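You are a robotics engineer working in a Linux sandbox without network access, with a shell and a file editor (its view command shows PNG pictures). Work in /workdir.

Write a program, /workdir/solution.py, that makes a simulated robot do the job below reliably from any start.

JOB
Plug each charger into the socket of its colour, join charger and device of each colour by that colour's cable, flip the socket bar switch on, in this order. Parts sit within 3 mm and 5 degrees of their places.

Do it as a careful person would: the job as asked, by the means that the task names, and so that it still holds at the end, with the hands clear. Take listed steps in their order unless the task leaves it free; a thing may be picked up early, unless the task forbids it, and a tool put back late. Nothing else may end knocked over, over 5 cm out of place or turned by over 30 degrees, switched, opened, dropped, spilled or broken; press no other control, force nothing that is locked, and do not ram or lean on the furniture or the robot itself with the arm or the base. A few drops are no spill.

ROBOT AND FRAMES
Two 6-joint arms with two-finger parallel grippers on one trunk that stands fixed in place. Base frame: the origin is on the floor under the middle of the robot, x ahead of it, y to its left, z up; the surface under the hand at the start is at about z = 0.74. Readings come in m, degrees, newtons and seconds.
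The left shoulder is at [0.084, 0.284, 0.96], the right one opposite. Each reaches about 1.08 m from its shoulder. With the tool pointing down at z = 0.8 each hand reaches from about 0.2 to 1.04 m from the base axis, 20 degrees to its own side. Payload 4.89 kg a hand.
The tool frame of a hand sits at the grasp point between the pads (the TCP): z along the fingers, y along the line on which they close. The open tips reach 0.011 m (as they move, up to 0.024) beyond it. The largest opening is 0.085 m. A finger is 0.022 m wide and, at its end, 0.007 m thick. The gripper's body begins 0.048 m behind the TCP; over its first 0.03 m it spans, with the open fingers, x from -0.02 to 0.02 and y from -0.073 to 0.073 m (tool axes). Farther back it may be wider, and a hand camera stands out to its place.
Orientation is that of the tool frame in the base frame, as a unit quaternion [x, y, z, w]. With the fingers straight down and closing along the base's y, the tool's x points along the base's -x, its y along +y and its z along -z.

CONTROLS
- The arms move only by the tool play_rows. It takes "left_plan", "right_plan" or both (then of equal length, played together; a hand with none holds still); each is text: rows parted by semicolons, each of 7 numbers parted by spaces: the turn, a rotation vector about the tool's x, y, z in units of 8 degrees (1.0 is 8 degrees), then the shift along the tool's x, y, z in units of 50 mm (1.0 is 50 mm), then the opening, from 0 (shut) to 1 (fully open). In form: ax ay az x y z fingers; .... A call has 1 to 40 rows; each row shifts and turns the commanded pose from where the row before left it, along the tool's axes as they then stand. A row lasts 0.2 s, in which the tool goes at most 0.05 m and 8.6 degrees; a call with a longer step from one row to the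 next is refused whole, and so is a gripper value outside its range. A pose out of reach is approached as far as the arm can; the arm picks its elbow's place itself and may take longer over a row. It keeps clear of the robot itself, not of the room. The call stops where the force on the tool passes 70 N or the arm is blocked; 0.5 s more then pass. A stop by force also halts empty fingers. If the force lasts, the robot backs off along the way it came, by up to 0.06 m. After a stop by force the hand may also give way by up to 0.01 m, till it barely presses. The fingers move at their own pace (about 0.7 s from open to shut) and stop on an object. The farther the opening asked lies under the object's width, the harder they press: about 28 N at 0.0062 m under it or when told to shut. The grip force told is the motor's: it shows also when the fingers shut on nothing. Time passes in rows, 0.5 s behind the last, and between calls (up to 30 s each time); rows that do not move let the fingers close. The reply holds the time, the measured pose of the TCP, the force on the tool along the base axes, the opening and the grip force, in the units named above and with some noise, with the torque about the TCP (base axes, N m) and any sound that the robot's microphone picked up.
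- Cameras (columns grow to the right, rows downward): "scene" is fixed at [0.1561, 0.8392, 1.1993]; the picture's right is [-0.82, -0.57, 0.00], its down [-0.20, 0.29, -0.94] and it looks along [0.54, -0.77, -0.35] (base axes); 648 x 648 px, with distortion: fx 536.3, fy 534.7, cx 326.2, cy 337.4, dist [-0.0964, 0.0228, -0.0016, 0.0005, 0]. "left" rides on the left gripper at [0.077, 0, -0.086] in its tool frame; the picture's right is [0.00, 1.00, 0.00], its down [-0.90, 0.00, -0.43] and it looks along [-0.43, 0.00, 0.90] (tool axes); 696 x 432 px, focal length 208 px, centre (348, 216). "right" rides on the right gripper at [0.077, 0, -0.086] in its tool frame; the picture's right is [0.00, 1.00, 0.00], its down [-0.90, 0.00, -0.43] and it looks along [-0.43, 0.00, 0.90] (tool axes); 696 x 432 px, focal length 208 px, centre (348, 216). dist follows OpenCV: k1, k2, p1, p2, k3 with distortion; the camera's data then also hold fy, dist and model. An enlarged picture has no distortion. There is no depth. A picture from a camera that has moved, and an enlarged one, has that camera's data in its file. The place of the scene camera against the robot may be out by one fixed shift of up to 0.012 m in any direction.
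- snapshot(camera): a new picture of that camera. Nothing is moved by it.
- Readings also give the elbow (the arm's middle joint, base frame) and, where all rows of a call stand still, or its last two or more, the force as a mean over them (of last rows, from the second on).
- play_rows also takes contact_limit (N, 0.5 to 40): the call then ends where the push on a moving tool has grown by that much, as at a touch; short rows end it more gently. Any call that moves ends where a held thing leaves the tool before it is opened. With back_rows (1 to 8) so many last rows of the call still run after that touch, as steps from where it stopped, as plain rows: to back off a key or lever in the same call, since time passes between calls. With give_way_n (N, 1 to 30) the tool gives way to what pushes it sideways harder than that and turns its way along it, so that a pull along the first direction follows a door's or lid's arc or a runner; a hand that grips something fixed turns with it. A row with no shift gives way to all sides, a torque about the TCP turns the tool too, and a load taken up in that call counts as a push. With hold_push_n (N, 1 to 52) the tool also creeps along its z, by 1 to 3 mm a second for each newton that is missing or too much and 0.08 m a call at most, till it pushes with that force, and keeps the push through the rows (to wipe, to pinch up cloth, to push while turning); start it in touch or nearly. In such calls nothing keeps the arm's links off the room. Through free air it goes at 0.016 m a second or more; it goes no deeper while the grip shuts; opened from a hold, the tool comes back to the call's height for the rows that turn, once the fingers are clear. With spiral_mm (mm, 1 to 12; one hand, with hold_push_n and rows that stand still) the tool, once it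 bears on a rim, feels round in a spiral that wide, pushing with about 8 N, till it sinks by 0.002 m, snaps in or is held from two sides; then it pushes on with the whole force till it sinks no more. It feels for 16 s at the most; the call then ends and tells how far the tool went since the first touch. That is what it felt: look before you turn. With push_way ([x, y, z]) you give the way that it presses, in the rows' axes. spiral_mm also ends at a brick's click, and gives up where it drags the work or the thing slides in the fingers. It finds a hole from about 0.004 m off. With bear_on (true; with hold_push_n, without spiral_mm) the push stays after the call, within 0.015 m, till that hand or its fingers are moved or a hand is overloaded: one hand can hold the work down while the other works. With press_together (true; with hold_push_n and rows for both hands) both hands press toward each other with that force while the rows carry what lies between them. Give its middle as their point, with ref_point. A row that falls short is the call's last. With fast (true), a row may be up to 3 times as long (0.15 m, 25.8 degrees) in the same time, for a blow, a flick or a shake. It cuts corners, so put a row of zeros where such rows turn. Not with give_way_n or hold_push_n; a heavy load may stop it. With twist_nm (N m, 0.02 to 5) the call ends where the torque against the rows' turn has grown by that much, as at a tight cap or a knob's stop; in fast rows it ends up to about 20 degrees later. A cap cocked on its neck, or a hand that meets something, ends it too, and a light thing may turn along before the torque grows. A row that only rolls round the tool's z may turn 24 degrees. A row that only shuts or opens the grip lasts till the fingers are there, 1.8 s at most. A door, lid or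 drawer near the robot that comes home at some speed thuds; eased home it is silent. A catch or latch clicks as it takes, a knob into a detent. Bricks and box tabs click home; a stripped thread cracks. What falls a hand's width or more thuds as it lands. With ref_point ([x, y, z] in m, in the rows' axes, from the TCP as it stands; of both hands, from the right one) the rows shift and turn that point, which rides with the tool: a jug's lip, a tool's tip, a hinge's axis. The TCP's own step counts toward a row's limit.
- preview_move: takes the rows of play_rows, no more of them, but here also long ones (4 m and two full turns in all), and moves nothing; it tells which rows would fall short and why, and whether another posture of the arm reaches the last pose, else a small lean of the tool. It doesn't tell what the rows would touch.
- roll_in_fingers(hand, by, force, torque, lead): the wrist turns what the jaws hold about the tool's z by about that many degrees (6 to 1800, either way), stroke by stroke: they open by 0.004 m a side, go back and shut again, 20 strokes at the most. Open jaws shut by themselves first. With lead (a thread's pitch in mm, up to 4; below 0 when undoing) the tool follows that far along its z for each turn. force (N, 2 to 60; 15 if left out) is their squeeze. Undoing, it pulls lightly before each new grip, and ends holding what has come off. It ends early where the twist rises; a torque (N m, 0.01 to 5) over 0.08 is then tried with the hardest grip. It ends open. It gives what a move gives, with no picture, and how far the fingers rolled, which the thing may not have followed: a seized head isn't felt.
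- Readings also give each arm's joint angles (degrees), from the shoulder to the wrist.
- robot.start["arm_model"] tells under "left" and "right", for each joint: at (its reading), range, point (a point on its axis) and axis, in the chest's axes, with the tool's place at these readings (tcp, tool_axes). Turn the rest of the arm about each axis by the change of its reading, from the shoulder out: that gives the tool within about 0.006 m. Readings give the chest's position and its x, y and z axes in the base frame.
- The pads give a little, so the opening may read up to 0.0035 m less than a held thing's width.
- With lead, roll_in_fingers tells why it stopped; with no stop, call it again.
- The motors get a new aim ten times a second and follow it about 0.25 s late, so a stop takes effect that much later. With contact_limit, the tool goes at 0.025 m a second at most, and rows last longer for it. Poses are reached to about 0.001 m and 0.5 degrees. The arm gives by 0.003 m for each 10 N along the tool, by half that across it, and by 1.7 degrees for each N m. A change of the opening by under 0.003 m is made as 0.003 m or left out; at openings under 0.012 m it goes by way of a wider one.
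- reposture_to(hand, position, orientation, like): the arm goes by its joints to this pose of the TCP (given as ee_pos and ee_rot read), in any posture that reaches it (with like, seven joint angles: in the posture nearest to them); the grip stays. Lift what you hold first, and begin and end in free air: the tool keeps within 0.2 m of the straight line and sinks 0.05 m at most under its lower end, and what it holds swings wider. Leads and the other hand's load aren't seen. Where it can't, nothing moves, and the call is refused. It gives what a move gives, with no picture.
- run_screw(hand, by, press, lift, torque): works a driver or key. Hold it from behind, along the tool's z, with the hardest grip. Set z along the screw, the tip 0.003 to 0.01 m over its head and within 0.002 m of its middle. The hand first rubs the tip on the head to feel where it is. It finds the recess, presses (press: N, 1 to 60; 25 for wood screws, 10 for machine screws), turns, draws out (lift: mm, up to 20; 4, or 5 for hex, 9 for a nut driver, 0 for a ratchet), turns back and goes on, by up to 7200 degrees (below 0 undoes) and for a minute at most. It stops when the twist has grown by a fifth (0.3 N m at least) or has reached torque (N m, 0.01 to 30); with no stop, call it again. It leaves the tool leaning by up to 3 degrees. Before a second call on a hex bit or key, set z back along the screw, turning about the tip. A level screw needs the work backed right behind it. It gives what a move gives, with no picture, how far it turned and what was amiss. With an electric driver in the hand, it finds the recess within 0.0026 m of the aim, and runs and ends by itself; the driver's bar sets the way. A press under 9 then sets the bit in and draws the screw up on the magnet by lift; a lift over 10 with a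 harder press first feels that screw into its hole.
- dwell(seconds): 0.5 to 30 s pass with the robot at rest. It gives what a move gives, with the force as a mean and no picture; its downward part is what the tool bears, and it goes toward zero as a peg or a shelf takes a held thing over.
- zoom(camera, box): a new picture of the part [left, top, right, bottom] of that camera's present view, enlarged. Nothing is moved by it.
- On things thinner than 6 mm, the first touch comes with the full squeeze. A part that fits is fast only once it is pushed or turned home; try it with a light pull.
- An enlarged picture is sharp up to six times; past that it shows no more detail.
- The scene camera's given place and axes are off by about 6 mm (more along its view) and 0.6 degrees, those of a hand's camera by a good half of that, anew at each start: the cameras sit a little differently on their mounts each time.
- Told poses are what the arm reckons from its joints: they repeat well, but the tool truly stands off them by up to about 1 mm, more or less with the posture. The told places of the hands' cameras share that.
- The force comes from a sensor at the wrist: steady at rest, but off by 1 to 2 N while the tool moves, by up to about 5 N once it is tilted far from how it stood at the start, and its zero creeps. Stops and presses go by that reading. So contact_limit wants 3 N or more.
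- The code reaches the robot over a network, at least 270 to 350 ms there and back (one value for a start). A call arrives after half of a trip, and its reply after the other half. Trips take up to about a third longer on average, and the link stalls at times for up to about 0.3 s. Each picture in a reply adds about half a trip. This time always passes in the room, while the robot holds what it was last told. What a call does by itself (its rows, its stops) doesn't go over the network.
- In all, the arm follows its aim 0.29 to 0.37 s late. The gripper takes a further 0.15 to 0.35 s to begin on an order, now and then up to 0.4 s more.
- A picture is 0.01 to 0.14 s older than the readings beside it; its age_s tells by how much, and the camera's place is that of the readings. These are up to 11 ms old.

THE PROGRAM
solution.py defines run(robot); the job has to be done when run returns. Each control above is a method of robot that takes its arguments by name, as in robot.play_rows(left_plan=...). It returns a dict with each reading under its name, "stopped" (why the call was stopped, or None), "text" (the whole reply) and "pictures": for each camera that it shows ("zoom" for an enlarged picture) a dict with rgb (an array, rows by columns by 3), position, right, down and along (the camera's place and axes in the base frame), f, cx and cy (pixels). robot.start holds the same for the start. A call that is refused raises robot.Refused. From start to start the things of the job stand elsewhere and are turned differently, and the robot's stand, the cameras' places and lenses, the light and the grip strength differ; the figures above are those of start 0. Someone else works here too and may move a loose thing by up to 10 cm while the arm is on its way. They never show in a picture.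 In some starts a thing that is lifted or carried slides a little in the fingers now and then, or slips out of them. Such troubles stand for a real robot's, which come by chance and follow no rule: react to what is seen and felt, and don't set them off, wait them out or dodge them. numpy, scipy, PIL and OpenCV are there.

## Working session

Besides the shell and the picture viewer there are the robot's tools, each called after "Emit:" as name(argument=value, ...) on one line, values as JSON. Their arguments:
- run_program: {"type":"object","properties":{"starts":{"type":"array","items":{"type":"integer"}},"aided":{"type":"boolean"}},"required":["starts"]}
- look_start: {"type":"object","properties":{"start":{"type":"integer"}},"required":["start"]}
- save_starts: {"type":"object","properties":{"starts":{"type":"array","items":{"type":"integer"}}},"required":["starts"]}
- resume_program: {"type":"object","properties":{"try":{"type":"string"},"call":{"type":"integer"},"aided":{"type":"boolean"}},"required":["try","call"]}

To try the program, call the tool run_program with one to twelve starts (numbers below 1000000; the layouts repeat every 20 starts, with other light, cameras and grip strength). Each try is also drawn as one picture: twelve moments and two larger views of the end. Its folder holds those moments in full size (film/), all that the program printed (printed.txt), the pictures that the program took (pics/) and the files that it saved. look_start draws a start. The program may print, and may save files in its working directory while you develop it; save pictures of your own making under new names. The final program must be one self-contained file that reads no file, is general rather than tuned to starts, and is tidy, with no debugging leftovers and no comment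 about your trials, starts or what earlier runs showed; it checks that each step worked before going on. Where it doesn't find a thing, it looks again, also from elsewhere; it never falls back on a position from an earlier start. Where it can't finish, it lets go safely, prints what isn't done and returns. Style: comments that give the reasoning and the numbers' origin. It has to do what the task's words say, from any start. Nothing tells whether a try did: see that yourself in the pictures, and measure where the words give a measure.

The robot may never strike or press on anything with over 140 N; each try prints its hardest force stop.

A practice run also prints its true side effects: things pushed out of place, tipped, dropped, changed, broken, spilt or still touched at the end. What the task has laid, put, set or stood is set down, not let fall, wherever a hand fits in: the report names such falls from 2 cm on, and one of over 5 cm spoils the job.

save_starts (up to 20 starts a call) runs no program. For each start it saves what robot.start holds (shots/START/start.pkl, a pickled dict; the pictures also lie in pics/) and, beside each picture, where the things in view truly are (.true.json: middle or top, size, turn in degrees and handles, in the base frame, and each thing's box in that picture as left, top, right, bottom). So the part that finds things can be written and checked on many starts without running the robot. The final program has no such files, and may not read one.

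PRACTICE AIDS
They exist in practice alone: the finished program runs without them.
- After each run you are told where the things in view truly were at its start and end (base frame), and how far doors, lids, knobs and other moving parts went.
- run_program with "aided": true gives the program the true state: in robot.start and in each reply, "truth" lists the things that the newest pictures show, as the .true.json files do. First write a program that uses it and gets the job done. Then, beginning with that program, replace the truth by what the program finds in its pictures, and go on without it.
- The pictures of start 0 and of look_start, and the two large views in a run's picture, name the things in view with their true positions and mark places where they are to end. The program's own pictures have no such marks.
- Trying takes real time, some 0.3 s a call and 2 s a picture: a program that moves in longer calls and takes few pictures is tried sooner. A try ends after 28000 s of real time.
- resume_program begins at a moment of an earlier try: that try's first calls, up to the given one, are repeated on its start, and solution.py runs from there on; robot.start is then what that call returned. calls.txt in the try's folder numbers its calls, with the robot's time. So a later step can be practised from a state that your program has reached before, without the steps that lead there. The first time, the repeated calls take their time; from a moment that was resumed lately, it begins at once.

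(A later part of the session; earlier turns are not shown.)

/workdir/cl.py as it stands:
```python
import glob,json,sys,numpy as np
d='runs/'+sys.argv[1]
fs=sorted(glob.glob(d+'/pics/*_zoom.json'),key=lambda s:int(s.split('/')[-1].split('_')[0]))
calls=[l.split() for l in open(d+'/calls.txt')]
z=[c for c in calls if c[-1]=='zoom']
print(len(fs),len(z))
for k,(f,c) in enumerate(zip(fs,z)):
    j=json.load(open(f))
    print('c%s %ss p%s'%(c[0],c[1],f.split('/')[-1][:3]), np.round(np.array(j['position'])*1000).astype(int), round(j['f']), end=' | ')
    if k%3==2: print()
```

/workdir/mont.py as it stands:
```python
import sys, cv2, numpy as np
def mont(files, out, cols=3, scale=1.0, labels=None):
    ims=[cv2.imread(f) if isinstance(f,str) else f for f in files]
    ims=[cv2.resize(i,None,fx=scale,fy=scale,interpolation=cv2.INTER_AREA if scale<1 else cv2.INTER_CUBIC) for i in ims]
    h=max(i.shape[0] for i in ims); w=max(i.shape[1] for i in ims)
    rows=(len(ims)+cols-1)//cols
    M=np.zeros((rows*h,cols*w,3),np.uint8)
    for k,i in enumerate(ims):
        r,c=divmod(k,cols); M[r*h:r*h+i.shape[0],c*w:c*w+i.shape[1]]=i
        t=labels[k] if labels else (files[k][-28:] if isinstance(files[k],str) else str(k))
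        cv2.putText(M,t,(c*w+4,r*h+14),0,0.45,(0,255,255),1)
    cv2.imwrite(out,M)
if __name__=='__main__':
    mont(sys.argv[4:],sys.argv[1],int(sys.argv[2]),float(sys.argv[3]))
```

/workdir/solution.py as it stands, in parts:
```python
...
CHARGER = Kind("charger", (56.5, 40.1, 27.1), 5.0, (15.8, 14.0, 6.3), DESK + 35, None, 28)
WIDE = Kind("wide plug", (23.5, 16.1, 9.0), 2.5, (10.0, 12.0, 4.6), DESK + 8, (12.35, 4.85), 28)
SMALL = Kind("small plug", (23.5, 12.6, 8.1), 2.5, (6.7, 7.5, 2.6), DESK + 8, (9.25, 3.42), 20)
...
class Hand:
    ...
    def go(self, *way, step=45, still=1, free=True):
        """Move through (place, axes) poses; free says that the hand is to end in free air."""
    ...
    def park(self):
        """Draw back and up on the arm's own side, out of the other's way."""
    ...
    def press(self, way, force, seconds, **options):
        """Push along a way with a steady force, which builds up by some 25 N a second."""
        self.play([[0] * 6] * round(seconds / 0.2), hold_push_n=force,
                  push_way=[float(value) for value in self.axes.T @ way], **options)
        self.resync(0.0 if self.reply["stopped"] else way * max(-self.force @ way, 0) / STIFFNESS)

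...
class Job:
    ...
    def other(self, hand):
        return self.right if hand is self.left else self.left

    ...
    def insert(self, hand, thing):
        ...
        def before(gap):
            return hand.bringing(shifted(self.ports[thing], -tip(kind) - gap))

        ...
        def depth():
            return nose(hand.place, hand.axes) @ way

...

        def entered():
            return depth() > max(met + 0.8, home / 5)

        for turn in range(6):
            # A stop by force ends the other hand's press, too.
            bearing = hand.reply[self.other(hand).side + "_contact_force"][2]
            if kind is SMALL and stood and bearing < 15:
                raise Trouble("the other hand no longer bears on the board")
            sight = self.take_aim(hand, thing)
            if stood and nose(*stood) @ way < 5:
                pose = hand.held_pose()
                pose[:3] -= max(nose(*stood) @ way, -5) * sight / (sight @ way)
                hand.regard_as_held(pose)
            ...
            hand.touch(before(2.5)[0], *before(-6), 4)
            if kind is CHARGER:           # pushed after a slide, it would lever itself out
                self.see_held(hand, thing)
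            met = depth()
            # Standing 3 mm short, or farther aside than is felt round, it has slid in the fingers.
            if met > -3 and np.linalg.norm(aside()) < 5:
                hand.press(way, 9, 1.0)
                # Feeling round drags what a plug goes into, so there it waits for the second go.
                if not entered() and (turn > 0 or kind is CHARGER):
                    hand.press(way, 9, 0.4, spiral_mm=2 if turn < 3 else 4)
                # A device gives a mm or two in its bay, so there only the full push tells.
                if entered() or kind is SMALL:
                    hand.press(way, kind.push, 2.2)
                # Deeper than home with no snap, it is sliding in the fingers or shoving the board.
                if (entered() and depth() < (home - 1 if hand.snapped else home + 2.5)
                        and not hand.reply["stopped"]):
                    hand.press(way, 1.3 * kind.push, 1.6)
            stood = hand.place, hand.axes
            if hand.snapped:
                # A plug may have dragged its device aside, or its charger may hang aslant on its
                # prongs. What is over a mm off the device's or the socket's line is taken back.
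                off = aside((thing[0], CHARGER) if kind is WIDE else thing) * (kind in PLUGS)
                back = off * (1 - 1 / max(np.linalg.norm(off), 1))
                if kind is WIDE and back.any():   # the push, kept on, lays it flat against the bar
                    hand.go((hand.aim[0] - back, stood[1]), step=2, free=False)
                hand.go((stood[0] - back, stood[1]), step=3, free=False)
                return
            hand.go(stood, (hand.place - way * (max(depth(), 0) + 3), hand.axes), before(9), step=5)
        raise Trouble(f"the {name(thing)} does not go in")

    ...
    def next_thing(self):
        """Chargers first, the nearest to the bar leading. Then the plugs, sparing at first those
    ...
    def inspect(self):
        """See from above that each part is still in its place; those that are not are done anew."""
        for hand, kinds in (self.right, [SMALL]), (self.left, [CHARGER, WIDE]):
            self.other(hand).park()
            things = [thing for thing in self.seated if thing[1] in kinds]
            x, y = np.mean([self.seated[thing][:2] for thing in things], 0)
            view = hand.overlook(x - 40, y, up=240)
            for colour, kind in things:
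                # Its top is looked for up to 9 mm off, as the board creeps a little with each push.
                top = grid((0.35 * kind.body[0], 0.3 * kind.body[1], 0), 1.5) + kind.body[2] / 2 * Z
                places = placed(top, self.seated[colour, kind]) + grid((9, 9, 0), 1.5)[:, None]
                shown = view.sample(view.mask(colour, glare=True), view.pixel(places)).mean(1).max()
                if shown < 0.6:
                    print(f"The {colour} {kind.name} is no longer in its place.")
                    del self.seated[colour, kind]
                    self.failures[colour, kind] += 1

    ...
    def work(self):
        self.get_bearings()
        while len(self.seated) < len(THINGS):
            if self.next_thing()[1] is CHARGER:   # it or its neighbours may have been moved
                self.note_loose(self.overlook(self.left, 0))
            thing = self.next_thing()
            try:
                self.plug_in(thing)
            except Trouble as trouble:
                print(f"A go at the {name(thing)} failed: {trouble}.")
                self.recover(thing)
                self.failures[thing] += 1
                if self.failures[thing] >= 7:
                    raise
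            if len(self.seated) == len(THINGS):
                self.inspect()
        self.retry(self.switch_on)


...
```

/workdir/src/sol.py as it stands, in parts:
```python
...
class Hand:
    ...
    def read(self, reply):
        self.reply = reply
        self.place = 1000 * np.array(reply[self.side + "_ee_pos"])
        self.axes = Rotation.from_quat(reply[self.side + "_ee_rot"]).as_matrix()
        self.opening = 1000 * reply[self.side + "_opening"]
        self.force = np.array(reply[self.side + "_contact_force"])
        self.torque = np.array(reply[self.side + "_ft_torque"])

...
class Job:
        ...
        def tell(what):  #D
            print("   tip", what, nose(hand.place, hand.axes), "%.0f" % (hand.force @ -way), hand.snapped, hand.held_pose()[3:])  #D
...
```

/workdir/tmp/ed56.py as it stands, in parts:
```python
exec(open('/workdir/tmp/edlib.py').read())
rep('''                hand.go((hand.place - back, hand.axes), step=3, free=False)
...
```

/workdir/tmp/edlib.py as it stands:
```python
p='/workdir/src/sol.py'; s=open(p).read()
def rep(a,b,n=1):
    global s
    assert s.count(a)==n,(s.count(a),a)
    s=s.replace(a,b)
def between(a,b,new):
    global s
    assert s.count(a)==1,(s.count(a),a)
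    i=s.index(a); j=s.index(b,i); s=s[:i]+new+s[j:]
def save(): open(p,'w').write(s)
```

```bash
cd /workdir && python3 cl.py 056_start8007 | tail -32; grep -n "" runs/056_start8007/calls.txt | sed -n 300,360p
```

```text
c46 81.1s p058 [683 291 925] 1248 | c48 83.6s p060 [683 306 925] 1248 | c50 85.8s p063 [683 366 925] 1248 | 
c52 88.1s p065 [683 380 925] 1248 | c54 90.3s p067 [683 441 925] 1248 | c56 94.2s p070 [ 548  201 1144] 358 | 
c58 100.2s p073 [619 331 963] 481 | c60 102.6s p075 [632 390 962] 690 | c65 112.1s p081 [630 413 899] 569 | 
c69 118.3s p086 [685 412 879] 569 | c72 122.7s p090 [696 412 880] 565 | c80 142.4s p100 [ 544  201 1141] 358 | 
c82 147.0s p103 [601 252 962] 483 | c84 149.4s p105 [615 311 959] 691 | c89 159.0s p111 [630 260 897] 568 | 
c93 165.3s p116 [686 260 880] 568 | c96 169.6s p119 [697 260 881] 561 | c104 191.0s p129 [ 543  202 1140] 358 | 
c106 195.6s p131 [526 348 966] 486 | c108 198.1s p133 [539 409 963] 696 | c113 209.8s p139 [630 185 897] 565 | 
c117 215.9s p144 [687 184 879] 566 | c120 220.2s p147 [696 184 881] 565 | c128 242.4s p156 [ 544  201 1140] 358 | 
c130 246.6s p159 [510 273 965] 481 | c132 249.1s p161 [523 332 961] 693 | c137 259.3s p166 [631 336 898] 565 | 
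c141 265.6s p171 [684 336 878] 568 | c144 270.0s p174 [696 335 879] 565 | c152 290.5s p183 [574  32 906] 1248 | 
c154 292.7s p185 [574  92 907] 1248 | c156 297.4s p188 [686  65 925] 999 | c158 300.1s p190 [624  70 917] 1248 | 
c164 312.7s p196 [569  59 898] 1248 | c170 328.0s p203 [596  59 884] 1123 | c177 343.4s p211 [598  58 882] 1131 | 
c190 391.4s p227 [572 -61 909] 1248 | c192 393.5s p229 [574  -3 908] 1248 | c194 398.6s p231 [ 599 -304  925] 1033 | 
c196 401.4s p233 [ 540 -303  925] 1248 | c202 414.2s p240 [570 -34 896] 1248 | c208 430.0s p246 [597 -35 892] 1152 | 
c219 457.8s p258 [ 575 -161  908] 1248 | c221 460.0s p260 [ 574 -101  908] 1248 | c223 465.0s p263 [599  67 926] 1021 | 
c225 467.7s p265 [538  71 920] 1248 | c231 480.4s p271 [ 570 -129  896] 1248 | c237 496.2s p278 [ 595 -129  883] 1183 | 
c249 527.9s p291 [627 229 912] 1248 | c251 530.1s p293 [628 290 912] 1248 | c253 534.9s p295 [562  66 926] 999 | 
c255 537.4s p297 [501  69 920] 1248 | c261 550.4s p304 [625 260 897] 1248 | c264 554.2s p307 [652 261 889] 1197 | 
c273 572.2s p316 [628 382 910] 1248 | c275 574.4s p319 [628 442 911] 1248 | c277 579.2s p321 [645  66 925] 988 | 
c279 581.7s p323 [584  69 920] 1248 | c285 594.8s p329 [624 411 898] 1248 | c288 598.7s p332 [654 414 888] 1167 | 
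c293 607.1s p338 [656 412 889] 1198 | c299 632.8s p344 [656 412 888] 1248 | c303 638.4s p349 [654 414 882] 1207 | 
c307 643.8s p353 [639 416 878] 1248 | c313 656.8s p359 [628 386 911] 1248 | c315 659.0s p361 [628 444 911] 1248 | 
c319 664.6s p365 [628 306 912] 1248 | c321 667.7s p367 [628 365 912] 1248 | c323 673.6s p370 [ 561 -303  926] 999 | 
c325 676.2s p372 [ 501 -291  926] 1248 | c334 697.1s p381 [625 337 898] 1248 | c337 701.0s p384 [650 338 889] 1197 | 
c342 709.5s p390 [650 337 888] 1207 | c352 731.7s p400 [ 571 -257  908] 1248 | c354 733.9s p402 [ 571 -198  908] 1248 | 
c356 738.8s p404 [ 685 -303  925] 1021 | c358 741.7s p406 [ 624 -303  927] 1248 | c364 754.6s p413 [ 572 -224  896] 1248 | 
c370 770.6s p419 [ 598 -223  890] 1167 | c382 802.1s p432 [627 154 912] 1248 | c384 804.3s p434 [627 215 912] 1248 | 
c386 809.0s p436 [ 645 -304  926] 992 | c388 811.6s p438 [ 596 -289  926] 1248 | c394 826.1s p444 [624 185 897] 1248 | 
c397 829.9s p447 [652 185 889] 1215 | c402 838.4s p453 [652 186 889] 1215 | c411 856.9s p462 [628 385 910] 1248 | 
c413 859.1s p464 [628 445 910] 1248 | c417 864.2s p468 [628 385 911] 1248 | c419 866.3s p470 [628 445 911] 1248 | 
c423 871.4s p474 [628 385 911] 1248 | c425 873.5s p476 [628 444 911] 1248 | c429 878.6s p481 [628 385 912] 1248 | 
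c431 880.8s p483 [628 445 912] 1248 | c435 885.8s p487 [628 385 912] 1248 | c437 888.0s p489 [628 444 912] 1248 | 
300:300 634.7 s play_rows
301:301 636.2 s play_rows
302:302 638.0 s play_rows
303:303 638.4 s zoom
304:304 640.2 s play_rows
305:305 641.6 s play_rows
306:306 643.4 s play_rows
307:307 643.8 s zoom
308:308 646.3 s play_rows
309:309 650.1 s play_rows
310:310 652.4 s play_rows
311:311 654.2 s play_rows
312:312 656.4 s play_rows
313:313 656.8 s zoom
314:314 658.6 s play_rows
315:315 659.0 s zoom
316:316 660.4 s play_rows
317:317 662.1 s play_rows
318:318 664.3 s play_rows
319:319 664.6 s zoom
320:320 667.3 s play_rows
321:321 667.7 s zoom
322:322 673.3 s play_rows
323:323 673.6 s zoom
324:324 675.8 s play_rows
325:325 676.2 s zoom
326:326 678.5 s play_rows
327:327 681.1 s play_rows
328:328 683.1 s play_rows
329:329 684.5 s play_rows
330:330 686.9 s play_rows
331:331 688.3 s play_rows
332:332 689.9 s play_rows
333:333 696.7 s play_rows
334:334 697.1 s zoom
335:335 699.0 s play_rows
336:336 700.6 s play_rows
337:337 701.0 s zoom
338:338 703.0 s play_rows
339:339 705.2 s play_rows
340:340 707.2 s play_rows
341:341 709.2 s play_rows
342:342 709.5 s zoom
343:343 711.5 s play_rows
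344:344 714.0 s play_rows
345:345 716.0 s play_rows
346:346 719.2 s play_rows
347:347 721.0 s play_rows
348:348 723.1 s play_rows
349:349 724.7 s play_rows
350:350 728.1 s play_rows
351:351 731.3 s play_rows
352:352 731.7 s zoom
353:353 733.5 s play_rows
354:354 733.9 s zoom
355:355 738.4 s play_rows
356:356 738.8 s zoom
357:357 741.4 s play_rows
358:358 741.7 s zoom
359:359 744.1 s play_rows
360:360 747.0 s play_rows
```

```bash
cd /workdir && python3 - <<'E'
import glob,re,collections
n=0; goes=collections.Counter(); out=[]
for f in sorted(glob.glob('runs/*/printed.txt')):
    r=int(f.split('/')[1][:3])
    if r<25: continue
    t=open(f).read()
    for blk in t.split('===== ')[1:]:
        h=blk.split('\n')[0]
        if 'wide' not in h: continue
        tips=[l.strip() for l in blk.split('\n') if l.strip().startswith('tip ')]
        if not tips: continue
        n+=1; g=sum(l.startswith('tip t') for l in tips); goes[g]+=1
        if any(l.startswith('tip s') for l in tips): out.append((f,h,[l.strip()[:230] for l in blk.split('\n') if l.strip().startswith(('tip ','face')) or 'spiral' in l]))
print(n,goes,len(out))
for f,h,t in out[-14:]:
    print(f,h); print('\n'.join('    '+x for x in t))
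E
```

```text
121 Counter({2: 60, 1: 56, 3: 3, 4: 2}) 27
runs/029_start107/printed.txt green wide plug 0 left t 565.2
    tip t [0.7 0.1 0.1] 0 False [-0.   0.2  0.1]
    tip l [ 0.6  0.  -0. ] 8 False [-0.  -0.4  0.1]
    face at 1.0
    tip t [-0.1 -0.1 -0.1] -0 False [0.1 0.3 0.1]
    tip l [-0.2 -0.1 -0.1] 8 False [ 0.2 -0.1  0.1]
    l t 633.9 [740.9 261.5 802.9] [-0.8 -1.9 -0.8] F [-6.6 -2.5  0.2] o 16.1 {'hold_push_n': 9, 'spiral_mm': 2} ['the left tool went since the first touch: [0.0051, 0.0011, 0.0011]']
    tip s [5.2 0.4 1.1] 7 False [-0.4  0.  -0.8]
    tip p [10.1 -0.3  0.5] 28 True [-0.1 -1.1  0.1]
runs/029_start107/printed.txt yellow wide plug 0 left t 813.2
    tip t [ 1.6 -0.1  0.2] 0 False [-0.2 -0.1 -0.1]
    tip l [ 2.3 -0.1 -0. ] 8 False [-0.2 -0.5  0.1]
    face at 3.1
    tip t [-2.9 -0.1  0.6] 1 False [ 0.2  0.2 -0.1]
    tip l [-2.9 -0.1  0.2] 9 False [ 0.3 -0.3 -0.1]
    l t 882.1 [733.8 184.5 797.5] [-0.6 -0.2  0.6] F [-7.3 -3.8  2.5] o 16.1 {'hold_push_n': 9, 'spiral_mm': 2} ['the left tool went since the first touch: [-0.0001, 0.0005, -0.001]']
    tip s [-3.4  0.7 -1. ] 7 False [ 0.1 -0.3  0.9]
    face at -2.4
    tip t [2.7 0.2 0.1] -1 False [-0.1  0.3 -0.1]
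    tip l [ 4.  -0.5 -0.2] 8 False [ 0.  -0.1 -0.1]
    tip p [10.1 -0.4 -0.6] 28 True [-0.1 -1.  -0.1]
runs/029_start109/printed.txt yellow wide plug 0 left t 800.6
    tip t [ 0.2 -0.2  0.8] 1 False [-0.2  0.3  0.1]
    tip l [ 0.1 -0.4  0.8] 9 False [-0.1 -0.5  0. ]
    face at 0.2
    tip t [ 0.1 -0.5  0.2] 1 False [0.4 0.1 0. ]
    tip l [ 0.1 -0.5  0.3] 9 False [ 0.2 -0.3  0.1]
    l t 869.4 [789.3 183.4 801.7] [ 0.6 -1.   0.9] F [-7.3 -0.9  3.3] o 15.9 {'hold_push_n': 9, 'spiral_mm': 2} ['the left tool went since the first touch: [0.0054, -0.0001, -0.0008]']
    tip s [ 5.7 -0.2 -0.6] 7 False [ 0.9 -0.2  0.6]
    tip p [10.   0.  -0.9] 28 True [ 0.8 -1.  -0.3]
runs/029_start111/printed.txt yellow wide plug 0 left t 786.1
    tip t [-0.7 -0.5 -0.7] 1 False [ 0.1  0.1 -0.2]
    tip l [ 1.1 -0.5 -0.3] 3 False [-0.1  0.1 -0.2]
    face at 1.7
    tip t [-1.3  0.3  0.6] 1 False [0.1 0.2 0.2]
    tip l [1.1 0.1 0.4] 7 False [ 0.3 -0.1  0.2]
    l t 851.8 [788.8 184.4 800.2] [-0.2 -1.  -0. ] F [-8.8 -0.1  2.5] o 16.0 {'hold_push_n': 9, 'spiral_mm': 2} ['the left tool went since the first touch: [0.003, 0.0, 0.0006]']
    tip s [3.8 0.3 0.8] 9 False [ 0.  -1.   0.4]
    tip p [ 8.7 -0.1  0.1] 27 True [-0.1 -1.8  0.4]
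    tip p [11.3 -0.1 -1.4] 33 True [ 0.2 -2.6  0.8]
runs/029_start113/printed.txt purple wide plug 0 left t 633.5
    tip t [-0.4 -0.3 -0.1] 0 False [-0.1  0.1 -0. ]
    tip l [-0.5 -0.2 -0.2] 9 False [-0.  -0.4 -0. ]
    face at -0.1
    tip t [ 0.2  0.1 -0.2] 0 False [-0.2 -0.  -0.1]
    tip l [ 0.2  0.  -0.2] 9 False [-0.1 -0.5 -0. ]
    l t 701.8 [789.4 286.4 802.7] [-2.3 -0.4 -0.7] F [-9.8  1.   4. ] o 16.0 {'hold_push_n': 9, 'spiral_mm': 2} ['the left tool went since the first touch: [0.0054, 0.0005, 0.0001]']
    tip s [ 5.7 -0.5  0.2] 10 False [-1.3 -0.  -0.7]
    tip p [ 9.8 -0.6 -0.2] 29 True [-1.5 -0.8 -1.9]
runs/029_start113/printed.txt yellow wide plug 0 left t 780.9
    tip t [-1.5  0.2 -1.2] 0 False [-0.2 -0.7  0.1]
    tip l [-1.3  0.2 -1.2] 10 False [ 0.  -0.6 -0. ]
    face at 0.0
    tip t [-0.1 -0.1  0.5] 1 False [ 0.1  0.2 -0.1]
    tip l [-0.1 -0.1  0.3] 11 False [ 0.1 -0.2 -0.1]
    l t 891.1 [790.2 133.3 803.4] [-1.1 -1.  -0.4] F [-7.8  3.3  0.3] o 16.0 {'hold_push_n': 9, 'spiral_mm': 2} ['the left tool went since the first touch: [0.0061, -0.0002, 0.0009]']
    tip s [ 5.9 -0.4  0.8] 8 False [-0.  -0.5 -0.3]
    tip p [10.4 -0.6  0.5] 28 True [ 0.1 -1.3  0.6]
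runs/029_start114/printed.txt green wide plug 0 left t 471.4
    tip t [-1.   0.4  0.1] 1 False [0.1 0.3 0.2]
    tip l [-0.8  0.4 -0.8] 10 False [ 0.2 -0.2  0.3]
    face at 1.7
    tip t [-0.2 -0.5  1.1] 1 False [-0.2  0.  -0.1]
    tip l [-0.2 -0.4  0.7] 9 False [-0.1 -0.2 -0.1]
    l t 537.6 [840.1 260.  800.6] [-1.7 -3.6  0.1] F [-8.3  1.9  3.8] o 16.0 {'hold_push_n': 9, 'spiral_mm': 2} ['the left tool went since the first touch: [0.0055, 0.0005, -0.0015]']
    tip s [ 5.3  0.1 -0.6] 8 False [-0.6  0.2  0.5]
    tip p [ 9.6  0.3 -0.8] 29 True [-0.4 -0.9 -0.3]
runs/029_start114/printed.txt purple wide plug 0 left t 588.3
    tip t [ 0.2 -0.2 -0.6] 1 False [ 0.  -0.1 -0.1]
    tip l [ 0.2 -0.1 -0.7] 11 False [ 0.1 -0.6  0. ]
    face at 0.1
    tip t [-0.   0.2 -0.5] 1 False [-0.2  0.1 -0.2]
    tip l [-0.   0.2 -0.5] 11 False [-0.1 -0.5 -0.2]
    l t 654.1 [839.3 336.4 802.5] [-2.  -2.3 -0.3] F [-8.9  2.5  2.4] o 16.0 {'hold_push_n': 9, 'spiral_mm': 2} ['the left tool went since the first touch: [0.0051, 0.0002, 0.0]']
    tip s [ 5.2 -0.1 -0.2] 9 False [-1.   0.6 -0.1]
    tip p [ 9.9 -0.1 -0.2] 28 True [-0.9 -0.6 -1.1]
runs/029_start118/printed.txt red wide plug 0 left t 556.8
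    tip t [-0.5  0.5  0.3] 1 False [-0.2  0.1  0. ]
    tip l [-0.5  0.4  0.2] 10 False [-0.1 -0.4  0. ]
    face at -0.7
    tip t [-0.1 -0.2 -0.6] 0 False [0.3 0.1 0. ]
    tip l [-0.2 -0.1 -0.6] 7 False [ 0.4 -0.4  0. ]
    l t 618.9 [840.2 362.1 801.8] [-1.4 -1.5  1.2] F [-6.8  0.4  1.2] o 16.1 {'hold_push_n': 9, 'spiral_mm': 2} ['the left tool went since the first touch: [0.0034, -0.0002, -0.0002]']
    tip s [ 5.7 -0.  -0.5] 7 False [-0.3 -0.2  1.3]
    tip p [10.2 -0.2 -1. ] 27 True [-0.2 -1.6  0.5]
runs/029_start118/printed.txt yellow wide plug 0 left t 794.3
    tip t [-1.  -0.2 -1. ] 2 False [ 0.1 -0.1 -0.2]
    tip l [-0.9 -0.3 -1. ] 7 False [ 0.1 -0.4 -0.2]
    face at -0.5
    tip t [ 0.1  0.3 -0.5] 2 False [0.2 0.3 0.3]
    tip l [ 0.1  0.3 -0.4] 10 False [ 0.2 -0.2  0.5]
    l t 901.0 [837.5 134.7 801. ] [-1.6  4.8 -0.9] F [-8.8  6.1  2.7] o 16.1 {'hold_push_n': 9, 'spiral_mm': 2} ['the left tool went since the first touch: [0.0055, 0.0003, 0.0007]']
    tip s [ 5.4 -0.3  0.3] 9 False [-0.6 -0.2 -1.3]
    tip p [10.1 -0.9 -0.3] 27 True [-0.1 -0.9 -0.3]
runs/046_start4402/printed.txt yellow wide plug 0 left t 721.1
    tip t [-0.8 -0.4 -0.5] 2 False [-0.  -0.1  0.1]
    tip l [ 1.9 -0.5 -0.1] 7 False [-0.  -0.3  0.1]
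    face at 2.9
    tip t [-2.8 -0.3 -0.3] 2 False [-0.1  0.3 -0.4]
    tip l [-2.7 -0.  -0.3] 9 False [ 0.1 -0.4  0.2]
    l t 825.0 [782.3 134.6 795.5] [-1.3  1.8  1.1] F [-6.2 -4.   3.2] o 16.0 {'hold_push_n': 9, 'spiral_mm': 2} ['the left tool went since the first touch: [0.0002, 0.0001, -0.0008]']
    tip s [-2.5  0.2 -0.8] 6 False [-0.  -0.1  1. ]
    face at -3.9
    tip t [-0.2 -0.2 -0.7] 2 False [ 0.3  0.  -0.4]
    tip l [-0.2 -0.2 -0.8] 10 False [ 0.3 -0.5 -0.3]
    l t 850.5 [781.9 135.  799. ] [-1.4  3.   0.8] F [-8.6 -3.1  3.1] o 16.0 {'hold_push_n': 9, 'spiral_mm': 2} ['the left tool went since the first touch: [0.0001, 0.0003, -0.0008]']
    tip s [-0.   0.4 -1.4] 9 False [ 0.1 -0.3  0.8]
    face at -1.5
    tip t [ 1.7 -0.1 -0.1] 1 False [-0.1  0.3 -0.4]
    tip l [ 2.5 -0.1 -0.4] 8 False [-0.  -0.1 -0.3]
    tip p [10.3 -0.4 -0.8] 29 True [-0.1 -1.1 -0.2]
runs/052_start6005/printed.txt yellow wide plug 0 left t 726.3
    tip t [-1.5 -0.4 -0.1] 1 False [ 0.   0.  -0.2]
    tip l [-1.5 -0.4 -0.2] 8 False [ 0.  -0.4 -0.2]
    face at -1.4
    tip t [-0.2 -0.4  0.5] 1 False [-0.2  0.1  0.1]
    tip l [-0.2 -0.5  0.5] 9 False [-0.2 -0.2  0.1]
    l t 791.4 [690.3 184.7 802.3] [-1.5 -3.4 -0.5] F [-6.2  0.   2.4] o 15.8 {'hold_push_n': 9, 'spiral_mm': 2} ['the left tool went since the first touch: [0.0055, 0.0005, -0.0006]']
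    tip s [ 5.4 -0.3 -0. ] 6 False [-0.1 -0.  -0.7]
    tip p [ 9.9 -0.4 -0.6] 27 True [ 0.1 -1.   0.4]
runs/052_start7007/printed.txt yellow wide plug 0 left t 741.3
    tip t [-0.6 -0.9 -0.4] 2 False [-0.1 -0.2 -0.1]
    tip l [-0.4 -0.8 -0.2] 7 False [-0.2 -0.4 -0.3]
    face at -0.8
    tip t [-0.1 -0.4  0.5] 2 False [0.2 0.1 0.2]
    tip l [ 0.1 -0.1  0.4] 9 False [ 0.1 -0.3  0.1]
    l t 809.2 [738.7 182.9 801.8] [ 1.4 -1.3  0.8] F [-8.5 -1.6  4.2] o 15.9 {'hold_push_n': 9, 'spiral_mm': 2} ['the left tool went since the first touch: [0.0053, -0.0007, -0.0009]']
    tip s [ 5.4  0.3 -0.5] 9 False [ 1.6 -0.2  1. ]
    tip p [11.1  0.2 -2.1] 27 True [ 1.6 -1.3  0.4]
runs/052_start7010/printed.txt green wide plug 0 left t 524.7
    tip t [1.8 0.1 0.3] 2 False [-0.2  0.1  0.1]
    tip l [ 2.3 -0.  -0. ] 7 False [-0.1 -0.2  0.1]
    face at 2.4
    tip t [-2.4 -0.3  0.3] 2 False [ 0.2  0.3 -0. ]
    tip l [-2.4 -0.3  0.3] 8 False [ 0.2 -0.1 -0. ]
    l t 594.9 [834.5 209.8 798.2] [-0.7 -0.8 -0.3] F [-7.2 -1.3  4.6] o 16.0 {'hold_push_n': 9, 'spiral_mm': 2} ['the left tool went since the first touch: [0.0, 0.0004, -0.0006]']
    tip s [-2.4 -0.  -0.4] 7 False [-0.  0. -0.]
    face at -1.6
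    tip t [-0.1  0.7 -0.8] 2 False [ 0.  -0.1  0.2]
    tip l [-0.1  0.8 -0.8] 9 False [ 0.3 -0.4 -0.2]
    l t 620.2 [833.7 211.3 799. ] [-1.3  1.3 -0.6] F [-9.9 -3.3  4.4] o 16.0 {'hold_push_n': 9, 'spiral_mm': 2} ['the left tool went since the first touch: [0.0, 0.0003, -0.0006]']
    tip s [-0.1  0.8 -1.4] 10 False [-0.1 -0.3 -0.3]
    face at -1.1
    tip t [ 0.   0.6 -0.4] 2 False [0.1 0.  0.2]
    tip l [-0.1  0.6 -0.3] 8 False [ 0.1 -0.2  0.2]
    l t 646.2 [838.4 211.3 798.4] [-1.  -0.7  0.1] F [-7.9 -2.  -0.2] o 16.0 {'hold_push_n': 9, 'spiral_mm': 4} ['the left tool went since the first touch: [0.0042, 0.0006, -0.0028]']
    tip s [ 4.   1.1 -3.2] 8 False [-0.2 -0.3  0.4]
    tip p [ 9.9  0.7 -3.6] 28 True [-0.1 -1.1  0.4]
```

```bash
cd /workdir && python3 cl.py 056_start8011 | sed -n 26,42p; cat runs/056_start8011/calls.txt | sed -n 280,305p;  python3 mont.py tmp/m.png 3 0.9 runs/056_start8007/pics/{332,338,344,349}_zoom.png runs/056_start8011/pics/{328,334,340,345}_zoom.png 2>&1 | tail -1; ls runs/056_start8011/pics | grep zoom.png | sed -n 85,105p | tr '\n' ' '
```

```text
c254 486.2s p295 [675 258 895] 1248 | c257 489.9s p299 [702 260 888] 1149 | c267 508.1s p309 [678 381 912] 1248 | 
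c269 510.9s p311 [678 439 913] 1248 | c271 515.5s p314 [696  62 924] 956 | c273 517.7s p316 [634  68 921] 1248 | 
c279 530.6s p322 [673 411 896] 1248 | c282 534.2s p325 [705 414 889] 1131 | c287 542.3s p330 [705 414 888] 1158 | 
c295 573.3s p340 [705 414 885] 1167 | c301 584.5s p346 [679 381 913] 1248 | c303 587.3s p348 [679 440 914] 1248 | 
c307 593.4s p352 [678 304 914] 1248 | c309 595.5s p354 [677 364 914] 1248 | c311 600.3s p356 [ 611 -305  924] 965 | 
c313 602.6s p358 [ 550 -291  926] 1248 | c322 622.6s p368 [673 334 897] 1248 | c325 626.1s p371 [701 335 891] 1167 | 
c330 634.4s p376 [703 335 890] 1177 | c342 673.9s p390 [ 624 -258  908] 1248 | c344 675.9s p392 [ 623 -199  908] 1248 | 
c346 680.4s p394 [ 735 -304  926] 1010 | c348 682.9s p396 [ 673 -300  919] 1248 | c354 695.4s p402 [ 620 -227  896] 1248 | 
c360 710.9s p409 [ 646 -228  890] 1152 | c372 741.2s p421 [678 153 913] 1248 | c374 744.1s p423 [679 212 913] 1248 | 
c376 748.6s p426 [ 682 -291  926] 905 | c378 750.7s p428 [ 640 -288  924] 1248 | c384 765.0s p434 [674 181 897] 1248 | 
c387 768.6s p437 [700 182 890] 1183 | c392 776.4s p442 [702 183 889] 1167 | c401 794.5s p452 [679 381 912] 1248 | 
c403 796.5s p454 [679 440 912] 1248 | c407 801.1s p458 [679 380 912] 1248 | c409 803.0s p460 [679 440 913] 1248 | 
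c413 807.7s p464 [679 380 913] 1248 | c415 809.6s p466 [680 441 913] 1248 | c419 815.1s p470 [680 382 913] 1248 | 
c421 817.1s p472 [679 442 913] 1248 | c425 821.7s p476 [680 381 913] 1248 | c427 823.7s p478 [679 440 913] 1248 | 
280 532.4 s play_rows
281 534.0 s play_rows
282 534.2 s zoom
283 536.1 s play_rows
284 538.1 s play_rows
285 540.0 s play_rows
286 542.0 s play_rows
287 542.3 s zoom
288 544.1 s play_rows
289 545.9 s play_rows
290 547.7 s play_rows
291 564.8 s play_rows
292 568.0 s play_rows
293 570.5 s play_rows
294 573.0 s play_rows
295 573.3 s zoom
296 575.7 s play_rows
297 578.2 s play_rows
298 579.8 s play_rows
299 581.2 s play_rows
300 584.2 s play_rows
301 584.5 s zoom
302 587.0 s play_rows
303 587.3 s zoom
304 588.6 s play_rows
305 590.1 s play_rows

352_zoom.png 354_zoom.png 356_zoom.png 358_zoom.png 368_zoom.png 371_zoom.png 376_zoom.png 390_zoom.png 392_zoom.png 394_zoom.png 396_zoom.png 402_zoom.png 409_zoom.png 421_zoom.png 423_zoom.png 426_zoom.png 428_zoom.png 434_zoom.png 437_zoom.png 442_zoom.png 452_zoom.png 
```

```bash
cd /workdir && cat runs/0{29,46,52,53,54,55}*/printed.txt | grep -o "'[^']*\(snap\|sound\|click\|pop\|micro\)[^']*'" | sed 's/[0-9.]\+/N/g' | sort | uniq -c | sort -rn | head; python3 - <<'E'
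import glob,re,collections
import numpy as np
rows=[]
for f in sorted(glob.glob('/workdir/runs/*/printed.txt')):
    r=int(f.split('/')[-2][:3])
    if r<22: continue
    t=open(f).read()
    for blk in t.split('===== ')[1:]:
        h=blk.split('\n')[0]
        if 'wide' not in h: continue
        tips=[l.split() for l in blk.replace('[',' ').replace(']',' ').split('\n') if l.strip().startswith('tip ')]
        goes=[]
        for l in tips:
            if l[1]=='t': goes.append([])
            goes[-1].append('%s%.1f%s'%(l[1],float(l[2]),'*' if l[6]=='True' else ''))
        for k,g in enumerate(goes):
            if len(g)>1 and g[1][0]=='l' and float(g[1][1:].rstrip('*'))>1.0: rows.append((float(g[1][1:].rstrip('*')),k,' '.join(g), '| next:'+(' '.join(goes[k+1]) if k+1<len(goes) else '')))
for r in sorted(rows): print(r[1:],)
E
```

```text
    222 'heard: snap'
     18 'heard: click'
(0, 't-0.7 l1.1', '| next:t-1.3 l1.1 s3.8 p8.7* p11.3*')
(0, 't1.2 l1.1', '| next:t-0.1 l-0.1 s4.5 p10.5*')
(0, 't1.2 l1.1', '| next:t0.1 l0.1 s5.8 p10.1*')
(1, 't-1.3 l1.1 s3.8 p8.7* p11.3*', '| next:')
(0, 't1.1 l1.2', '| next:t1.8 l3.6 p11.5*')
(1, 't-0.6 l1.2 s3.8 p9.4*', '| next:')
(0, 't1.3 l1.3', '| next:t0.1 l0.1 s4.7 p9.8*')
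(0, 't0.3 l1.4', '| next:t1.2 l2.5 p8.5* p9.3*')
(0, 't-0.5 l1.6', '| next:t-2.4 l-2.4 s-2.3')
(0, 't-1.0 l1.7', '| next:t-2.6 l-2.4 s2.6 p7.3* p7.9*')
(0, 't1.7 l1.7', '| next:t0.1 l0.1 s5.7 p10.8*')
(0, 't-0.8 l1.9', '| next:t-2.8 l-2.7 s-2.5')
(0, 't-0.1 l2.0 p10.9*', '| next:')
(0, 't-0.9 l2.0 p9.1*', '| next:')
(0, 't2.0 l2.0 s2.1', '| next:t3.2 l3.2')
(2, 't1.8 l2.0 s2.1', '| next:t-1.7 l-1.7 s-2.1')
(0, 't-1.0 l2.1 p8.8* p9.1*', '| next:')
(0, 't0.4 l2.1 p8.3* p9.5*', '| next:')
(0, 't0.0 l2.2 s5.4 p10.4*', '| next:')
(0, 't1.0 l2.2 p9.0*', '| next:')
(0, 't-0.4 l2.3 p10.0*', '| next:')
(0, 't0.4 l2.3 p9.9*', '| next:')
(0, 't1.1 l2.3 p8.9* p8.9*', '| next:')
(0, 't1.6 l2.3', '| next:t-2.9 l-2.9 s-3.4')
(0, 't1.8 l2.3', '| next:t-2.4 l-2.4 s-2.4')
(2, 't-0.1 l2.3 s5.0 p10.3*', '| next:')
(0, 't0.1 l2.4 p10.8*', '| next:')
(1, 't0.1 l2.4 p9.9*', '| next:')
(0, 't-0.9 l2.5 s4.9 p9.3*', '| next:')
(1, 't1.2 l2.5 p8.5* p9.3*', '| next:')
(3, 't1.7 l2.5 p10.3*', '| next:')
(1, 't0.1 l2.6 p10.1*', '| next:')
(0, 't1.7 l2.7 p9.7*', '| next:')
(1, 't0.1 l2.7 p10.2*', '| next:')
(1, 't0.1 l2.7 p10.3*', '| next:')
(0, 't0.1 l2.8 s5.4 p9.8*', '| next:')
(0, 't0.6 l2.8 p10.0*', '| next:')
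(0, 't0.9 l2.8 p10.5*', '| next:')
(0, 't-0.0 l2.9 p9.7*', '| next:')
(0, 't-0.1 l2.9 p11.1*', '| next:')
(0, 't-0.4 l2.9 s4.8 p8.9* p10.6*', '| next:')
(0, 't-0.5 l2.9 p9.4*', '| next:')
(0, 't-0.5 l2.9 p9.8*', '| next:')
(0, 't-0.7 l2.9 p9.8*', '| next:')
(0, 't0.2 l2.9 p10.1*', '| next:')
(0, 't0.2 l2.9 p10.2*', '| next:')
(0, 't2.0 l2.9 p10.1*', '| next:')
(0, 't0.2 l3.0 p10.9*', '| next:')
(0, 't1.9 l3.0 s5.7 p10.1*', '| next:')
(0, 't2.2 l3.0 p10.0*', '| next:')
(1, 't0.3 l3.0 p10.1*', '| next:')
(1, 't0.8 l3.0 p10.3*', '| next:')
(0, 't0.4 l3.1 p9.7*', '| next:')
(0, 't0.8 l3.1', '| next:t-1.4 l-1.3 s-0.6')
(0, 't1.2 l3.1 p9.5*', '| next:')
(0, 't1.8 l3.1 p10.0*', '| next:')
(1, 't0.5 l3.1', '| next:t-0.1 l2.3 s5.0 p10.3*')
(0, 't-0.3 l3.2 p9.3*', '| next:')
(0, 't1.5 l3.2 p5.1 p9.6*', '| next:')
(1, 't3.2 l3.2', '| next:t3.2 l3.2')
(2, 't3.2 l3.2', '| next:t3.5 l3.5 p3.5 p3.9')
(0, 't-0.7 l3.3 p10.6*', '| next:')
(0, 't1.6 l3.3 p10.1*', '| next:')
(0, 't1.9 l3.3', '| next:t-2.0')
(0, 't2.0 l3.3', '| next:t-1.6')
(0, 't2.7 l3.3', '| next:t-3.0')
(3, 't3.3 l3.3', '| next:')
(0, 't1.7 l3.4 p9.9*', '| next:')
(0, 't1.8 l3.4 p9.0*', '| next:')
(0, 't1.9 l3.4 p10.2*', '| next:')
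(0, 't2.1 l3.4 p10.0*', '| next:')
(0, 't2.1 l3.4 p9.4*', '| next:')
(0, 't2.1 l3.4 p9.6*', '| next:')
(0, 't2.2 l3.4 p9.9*', '| next:')
(1, 't1.7 l3.4 p10.8*', '| next:')
(1, 't3.4 l3.4 p3.3', '| next:t3.6 l3.6 p3.5 p3.6')
(2, 't2.1 l3.4 p10.1*', '| next:')
(2, 't2.4 l3.4 p9.9*', '| next:')
(0, 't0.1 l3.5 p9.8*', '| next:')
(0, 't0.3 l3.5 p10.2*', '| next:')
(0, 't0.9 l3.5 p9.3*', '| next:')
(0, 't2.2 l3.5 p11.1*', '| next:')
(0, 't2.2 l3.5 p9.5*', '| next:')
(0, 't2.5 l3.5 p9.9*', '| next:')
(1, 't0.2 l3.5 p10.6*', '| next:')
(1, 't0.5 l3.5 p10.2*', '| next:')
(1, 't1.9 l3.5 p9.6*', '| next:')
(1, 't2.0 l3.5 p9.7*', '| next:')
(1, 't2.1 l3.5 p10.3*', '| next:')
(3, 't3.5 l3.5 p3.5 p3.9', '| next:')
(0, 't0.2 l3.6 p10.7*', '| next:')
(0, 't0.6 l3.6 p9.8*', '| next:')
(0, 't1.7 l3.6 p11.1*', '| next:')
(0, 't1.8 l3.6 p9.7*', '| next:')
(0, 't2.1 l3.6 p9.8*', '| next:')
(0, 't2.2 l3.6 p9.9*', '| next:')
(0, 't2.4 l3.6 p10.0*', '| next:')
(0, 't2.6 l3.6 p10.0*', '| next:')
(0, 't2.7 l3.6 p10.2*', '| next:')
(0, 't3.6 l3.6 p3.6 p3.7', '| next:t3.6 l3.6 p3.6 p3.4')
(1, 't1.8 l3.6 p11.5*', '| next:')
(1, 't2.2 l3.6 p11.7*', '| next:')
(1, 't3.6 l3.6 p3.6 p3.4', '| next:t3.5 l3.7 p3.5 p3.4')
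(2, 't-0.2 l3.6 p10.2*', '| next:')
(2, 't3.6 l3.6 p3.5 p3.6', '| next:t3.3 l3.3')
(3, 't3.7 l3.6 p3.6 p3.9', '| next:')
(0, 't1.7 l3.7 p10.4*', '| next:')
(0, 't2.0 l3.7 p9.5*', '| next:')
(0, 't2.1 l3.7 p10.0*', '| next:')
(0, 't2.3 l3.7 p10.2*', '| next:')
(0, 't2.8 l3.7 p10.2*', '| next:')
(0, 't3.8 l3.7 p3.7 p4.4', '| next:t4.5 l4.4 p4.4 p4.5')
(1, 't1.7 l3.7 p11.5*', '| next:')
(1, 't1.7 l3.7 p11.7*', '| next:')
(1, 't1.9 l3.7 p10.2*', '| next:')
(1, 't1.9 l3.7 p10.2*', '| next:')
(1, 't2.4 l3.7 p10.2*', '| next:')
(1, 't2.4 l3.7 p10.2*', '| next:')
(1, 't2.4 l3.7 p10.2*', '| next:')
(1, 't2.6 l3.7 p10.2*', '| next:')
(1, 't2.7 l3.7 p9.9*', '| next:')
(2, 't3.5 l3.7 p3.5 p3.4', '| next:t3.8 l3.7 p3.6 p3.6')
(3, 't3.8 l3.7 p3.6 p3.6', '| next:')
(0, 't2.0 l3.8 p9.9*', '| next:')
(0, 't2.1 l3.8 p10.6*', '| next:')
(0, 't2.1 l3.8 p11.0*', '| next:')
(0, 't2.2 l3.8 p10.8*', '| next:')
(0, 't2.4 l3.8 p9.5*', '| next:')
(0, 't2.5 l3.8 p10.9*', '| next:')
(0, 't2.5 l3.8 p9.7*', '| next:')
(0, 't2.6 l3.8 p9.8*', '| next:')
(1, 't1.8 l3.8 p10.7*', '| next:')
(1, 't2.2 l3.8 p9.9*', '| next:')
(1, 't2.3 l3.8 p10.1*', '| next:')
(1, 't2.5 l3.8 p10.1*', '| next:')
(1, 't2.6 l3.8 p10.1*', '| next:')
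(2, 't2.0 l3.8 p10.1*', '| next:')
(0, 't2.2 l3.9 p10.2*', '| next:')
(0, 't2.4 l3.9 p10.0*', '| next:')
(0, 't2.6 l3.9 p10.2*', '| next:')
(0, 't2.6 l3.9 p10.7*', '| next:')
(1, 't1.8 l3.9 p10.0*', '| next:')
(1, 't2.0 l3.9 p9.9*', '| next:')
(1, 't2.1 l3.9 p9.8*', '| next:')
(1, 't2.4 l3.9 p10.4*', '| next:')
(1, 't2.5 l3.9 p10.3*', '| next:')
(1, 't2.6 l3.9 p10.1*', '| next:')
(1, 't2.6 l3.9 p10.3*', '| next:')
(2, 't4.0 l3.9 p3.9 p3.8', '| next:t3.7 l3.6 p3.6 p3.9')
(0, 't2.3 l4.0 p11.1*', '| next:')
(0, 't2.4 l4.0 p10.0*', '| next:')
(0, 't2.5 l4.0 p10.0*', '| next:')
(0, 't2.5 l4.0 p9.9*', '| next:')
(0, 't3.2 l4.0 p10.6*', '| next:')
(1, 't1.8 l4.0 p10.1*', '| next:')
(1, 't2.3 l4.0 p9.7*', '| next:')
(1, 't2.5 l4.0 p10.2*', '| next:')
(1, 't2.7 l4.0 p10.3*', '| next:')
(2, 't2.7 l4.0 p10.1*', '| next:')
(0, 't2.4 l4.1 p10.0*', '| next:')
(0, 't2.7 l4.1 p9.5*', '| next:')
(1, 't2.0 l4.1 p11.7*', '| next:')
(1, 't2.2 l4.1 p10.7*', '| next:')
(1, 't2.7 l4.1 p10.3*', '| next:')
(1, 't4.0 l4.1 p4.3 p4.3', '| next:t4.0 l3.9 p3.9 p3.8')
(0, 't1.9 l4.2 p9.8*', '| next:')
(0, 't2.3 l4.2 p10.2*', '| next:')
(0, 't2.4 l4.2 p9.7*', '| next:')
(0, 't2.5 l4.2 p9.9*', '| next:')
(0, 't2.6 l4.2 p10.7*', '| next:')
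(0, 't2.9 l4.2 p10.7*', '| next:')
(0, 't3.0 l4.2 p10.4*', '| next:')
(1, 't2.2 l4.2 p10.1*', '| next:')
(1, 't2.2 l4.2 p11.1*', '| next:')
(2, 't3.5 l4.2 p4.0 p4.2', '| next:t3.6 l4.4 p4.3 p4.5')
(0, 't2.5 l4.3 p11.3*', '| next:')
(0, 't3.1 l4.3 p10.1*', '| next:')
(0, 't3.8 l4.3', '| next:t-3.6')
(0, 't2.5 l4.4 p11.2*', '| next:')
(0, 't2.7 l4.4 p10.5*', '| next:')
(0, 't2.7 l4.4 p10.6*', '| next:')
(1, 't2.6 l4.4 p11.2*', '| next:')
(1, 't4.5 l4.4 p4.4 p4.5', '| next:t3.5 l4.2 p4.0 p4.2')
(3, 't3.6 l4.4 p4.3 p4.5', '| next:')
(0, 't2.7 l4.5 p10.6*', '| next:')
(1, 't0.9 l4.5 p12.1*', '| next:')
(1, 't2.4 l4.5 p10.4*', '| next:')
(0, 't3.4 l4.6 p10.2*', '| next:')
(0, 't2.8 l4.7 p10.8*', '| next:')
(0, 't2.9 l4.8 p10.3*', '| next:')
(0, 't3.1 l4.8 p11.3*', '| next:')
(0, 't4.3 l4.9 p4.8 p4.9', '| next:t3.4 l3.4 p3.3')
(0, 't4.0 l5.2 p5.3 p5.2', '| next:t4.0 l4.1 p4.3 p4.3')
(0, 't3.5 l5.3 p11.3*', '| next:')
```

```bash
cd /workdir && cat > tmp/ed57.py <<'E'
exec(open('/workdir/tmp/edlib.py').read())
rep('''        def entered():
            return depth() > max(met + 0.8, home / 5)
''','''        def entered():
            # A wide plug binds 2 mm into its port, and the light push may add next to nothing.
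            return depth() > (1.5 if kind is WIDE else max(met + 0.8, home / 5))

        def holds():
            """Try it with a light pull; a hard one would draw a plug's charger out with it."""
            deep = depth()
            hand.go((hand.place, hand.axes), free=False)
            hand.press(-way, 6, 1.0)
            tell("pull")  #D
            return depth() > deep - 3
''')
rep('''                if not entered() and (turn > 0 or kind is CHARGER):
                    hand.press(way, 9, 0.4, spiral_mm=2 if turn < 3 else 4)
                    tell("s")  #D
                # A device gives a mm or two in its bay, so there only the full push tells.
                if entered() or kind is SMALL:
''','''                if feels := not entered() and (turn > 0 or kind is CHARGER):
                    hand.press(way, 9, 0.4, spiral_mm=2 if turn < 3 else 4)
                    tell("s")  #D
                # A device gives a mm or two in its bay, so there only the full push tells. It also
                # sets a charger firm again that the feeling round may have loosened.
                if entered() or kind is SMALL or (kind is WIDE and feels):
''')
rep('''            stood = hand.place, hand.axes
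            if hand.snapped:
''','''            stood, fast = (hand.place, hand.axes), hand.snapped
            # Where sound and depth disagree, the snap was the charger's or the plug's went unheard.
            if kind is WIDE and fast != (depth() > home - 3) and (fast := holds()):
                hand.press(way, kind.push, 2.2)
                tell("again")  #D
                stood = hand.place, hand.axes
            if fast:
''')
rep('''            hand.go(stood, (hand.place - way * (max(depth(), 0) + 3), hand.axes), before(9), step=5)
''','''            hand.go(*((hand.place - way * out, hand.axes) for out in (0, max(depth(), 0) + 3)),
                    before(9), step=5)
''')
rep('''        for hand, kinds in (self.right, [SMALL]), (self.left, [CHARGER, WIDE]):
            self.other(hand).park()
            things = [thing for thing in self.seated if thing[1] in kinds]
''','''        for hand, kinds in (self.right, [SMALL]), (self.left, [CHARGER, WIDE]):
            things = [thing for thing in self.seated if thing[1] in kinds]
            if not things:
                continue
            self.other(hand).park()
''')
rep('''            if self.next_thing()[1] is CHARGER:   # it or its neighbours may have been moved
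''','''            if self.next_thing()[1] is CHARGER:   # it or its neighbours may have been moved
''')
rep('''                if self.failures[thing] >= 7:
                    raise
''','''                if self.failures[thing] >= 7:
                    raise
                if thing[1] is WIDE and self.failures[thing] == 3:    # its charger may be out
                    self.inspect()
''')
save()
E
python3 tmp/ed57.py; ls -d runs/05[3-5]*; for r in runs/05[3-5]*; do echo $r; grep -o 'runs/[0-9a-z_]*/pics' $r/solution.py; grep -n 'thing = ("\|job.loose\[thing\] = ' $r/solution.py; head -3 $r/calls.txt; grep -m2 "=====" $r/printed.txt; done
```

```text
runs/053_start7016
runs/054_start7016
runs/055_start7016
runs/053_start7016
runs/051_start7016/pics
1604:    thing = ("green", WIDE)
1605:    job.loose[thing] = np.array([560., 140, 748, 90, 0, 0])
1 1.9 s play_rows
2 2.2 s zoom
3 4.1 s play_rows
===== green wide plug 0 left t 545.4
runs/054_start7016
runs/051_start7016/pics
1604:    thing = ("green", WIDE)
1605:    job.loose[thing] = np.array([560., 140, 748, 90, 0, 0])
1 1.9 s play_rows
2 2.2 s zoom
3 4.1 s play_rows
===== green wide plug 0 left t 544.6
runs/055_start7016
runs/051_start7016/pics
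1606:    thing = ("green", WIDE)
1607:    job.loose[thing] = np.array([560., 140, 748, 90, 0, 0])
1 1.9 s play_rows
2 2.2 s zoom
3 4.1 s play_rows
===== green wide plug 0 left t 547.2
```

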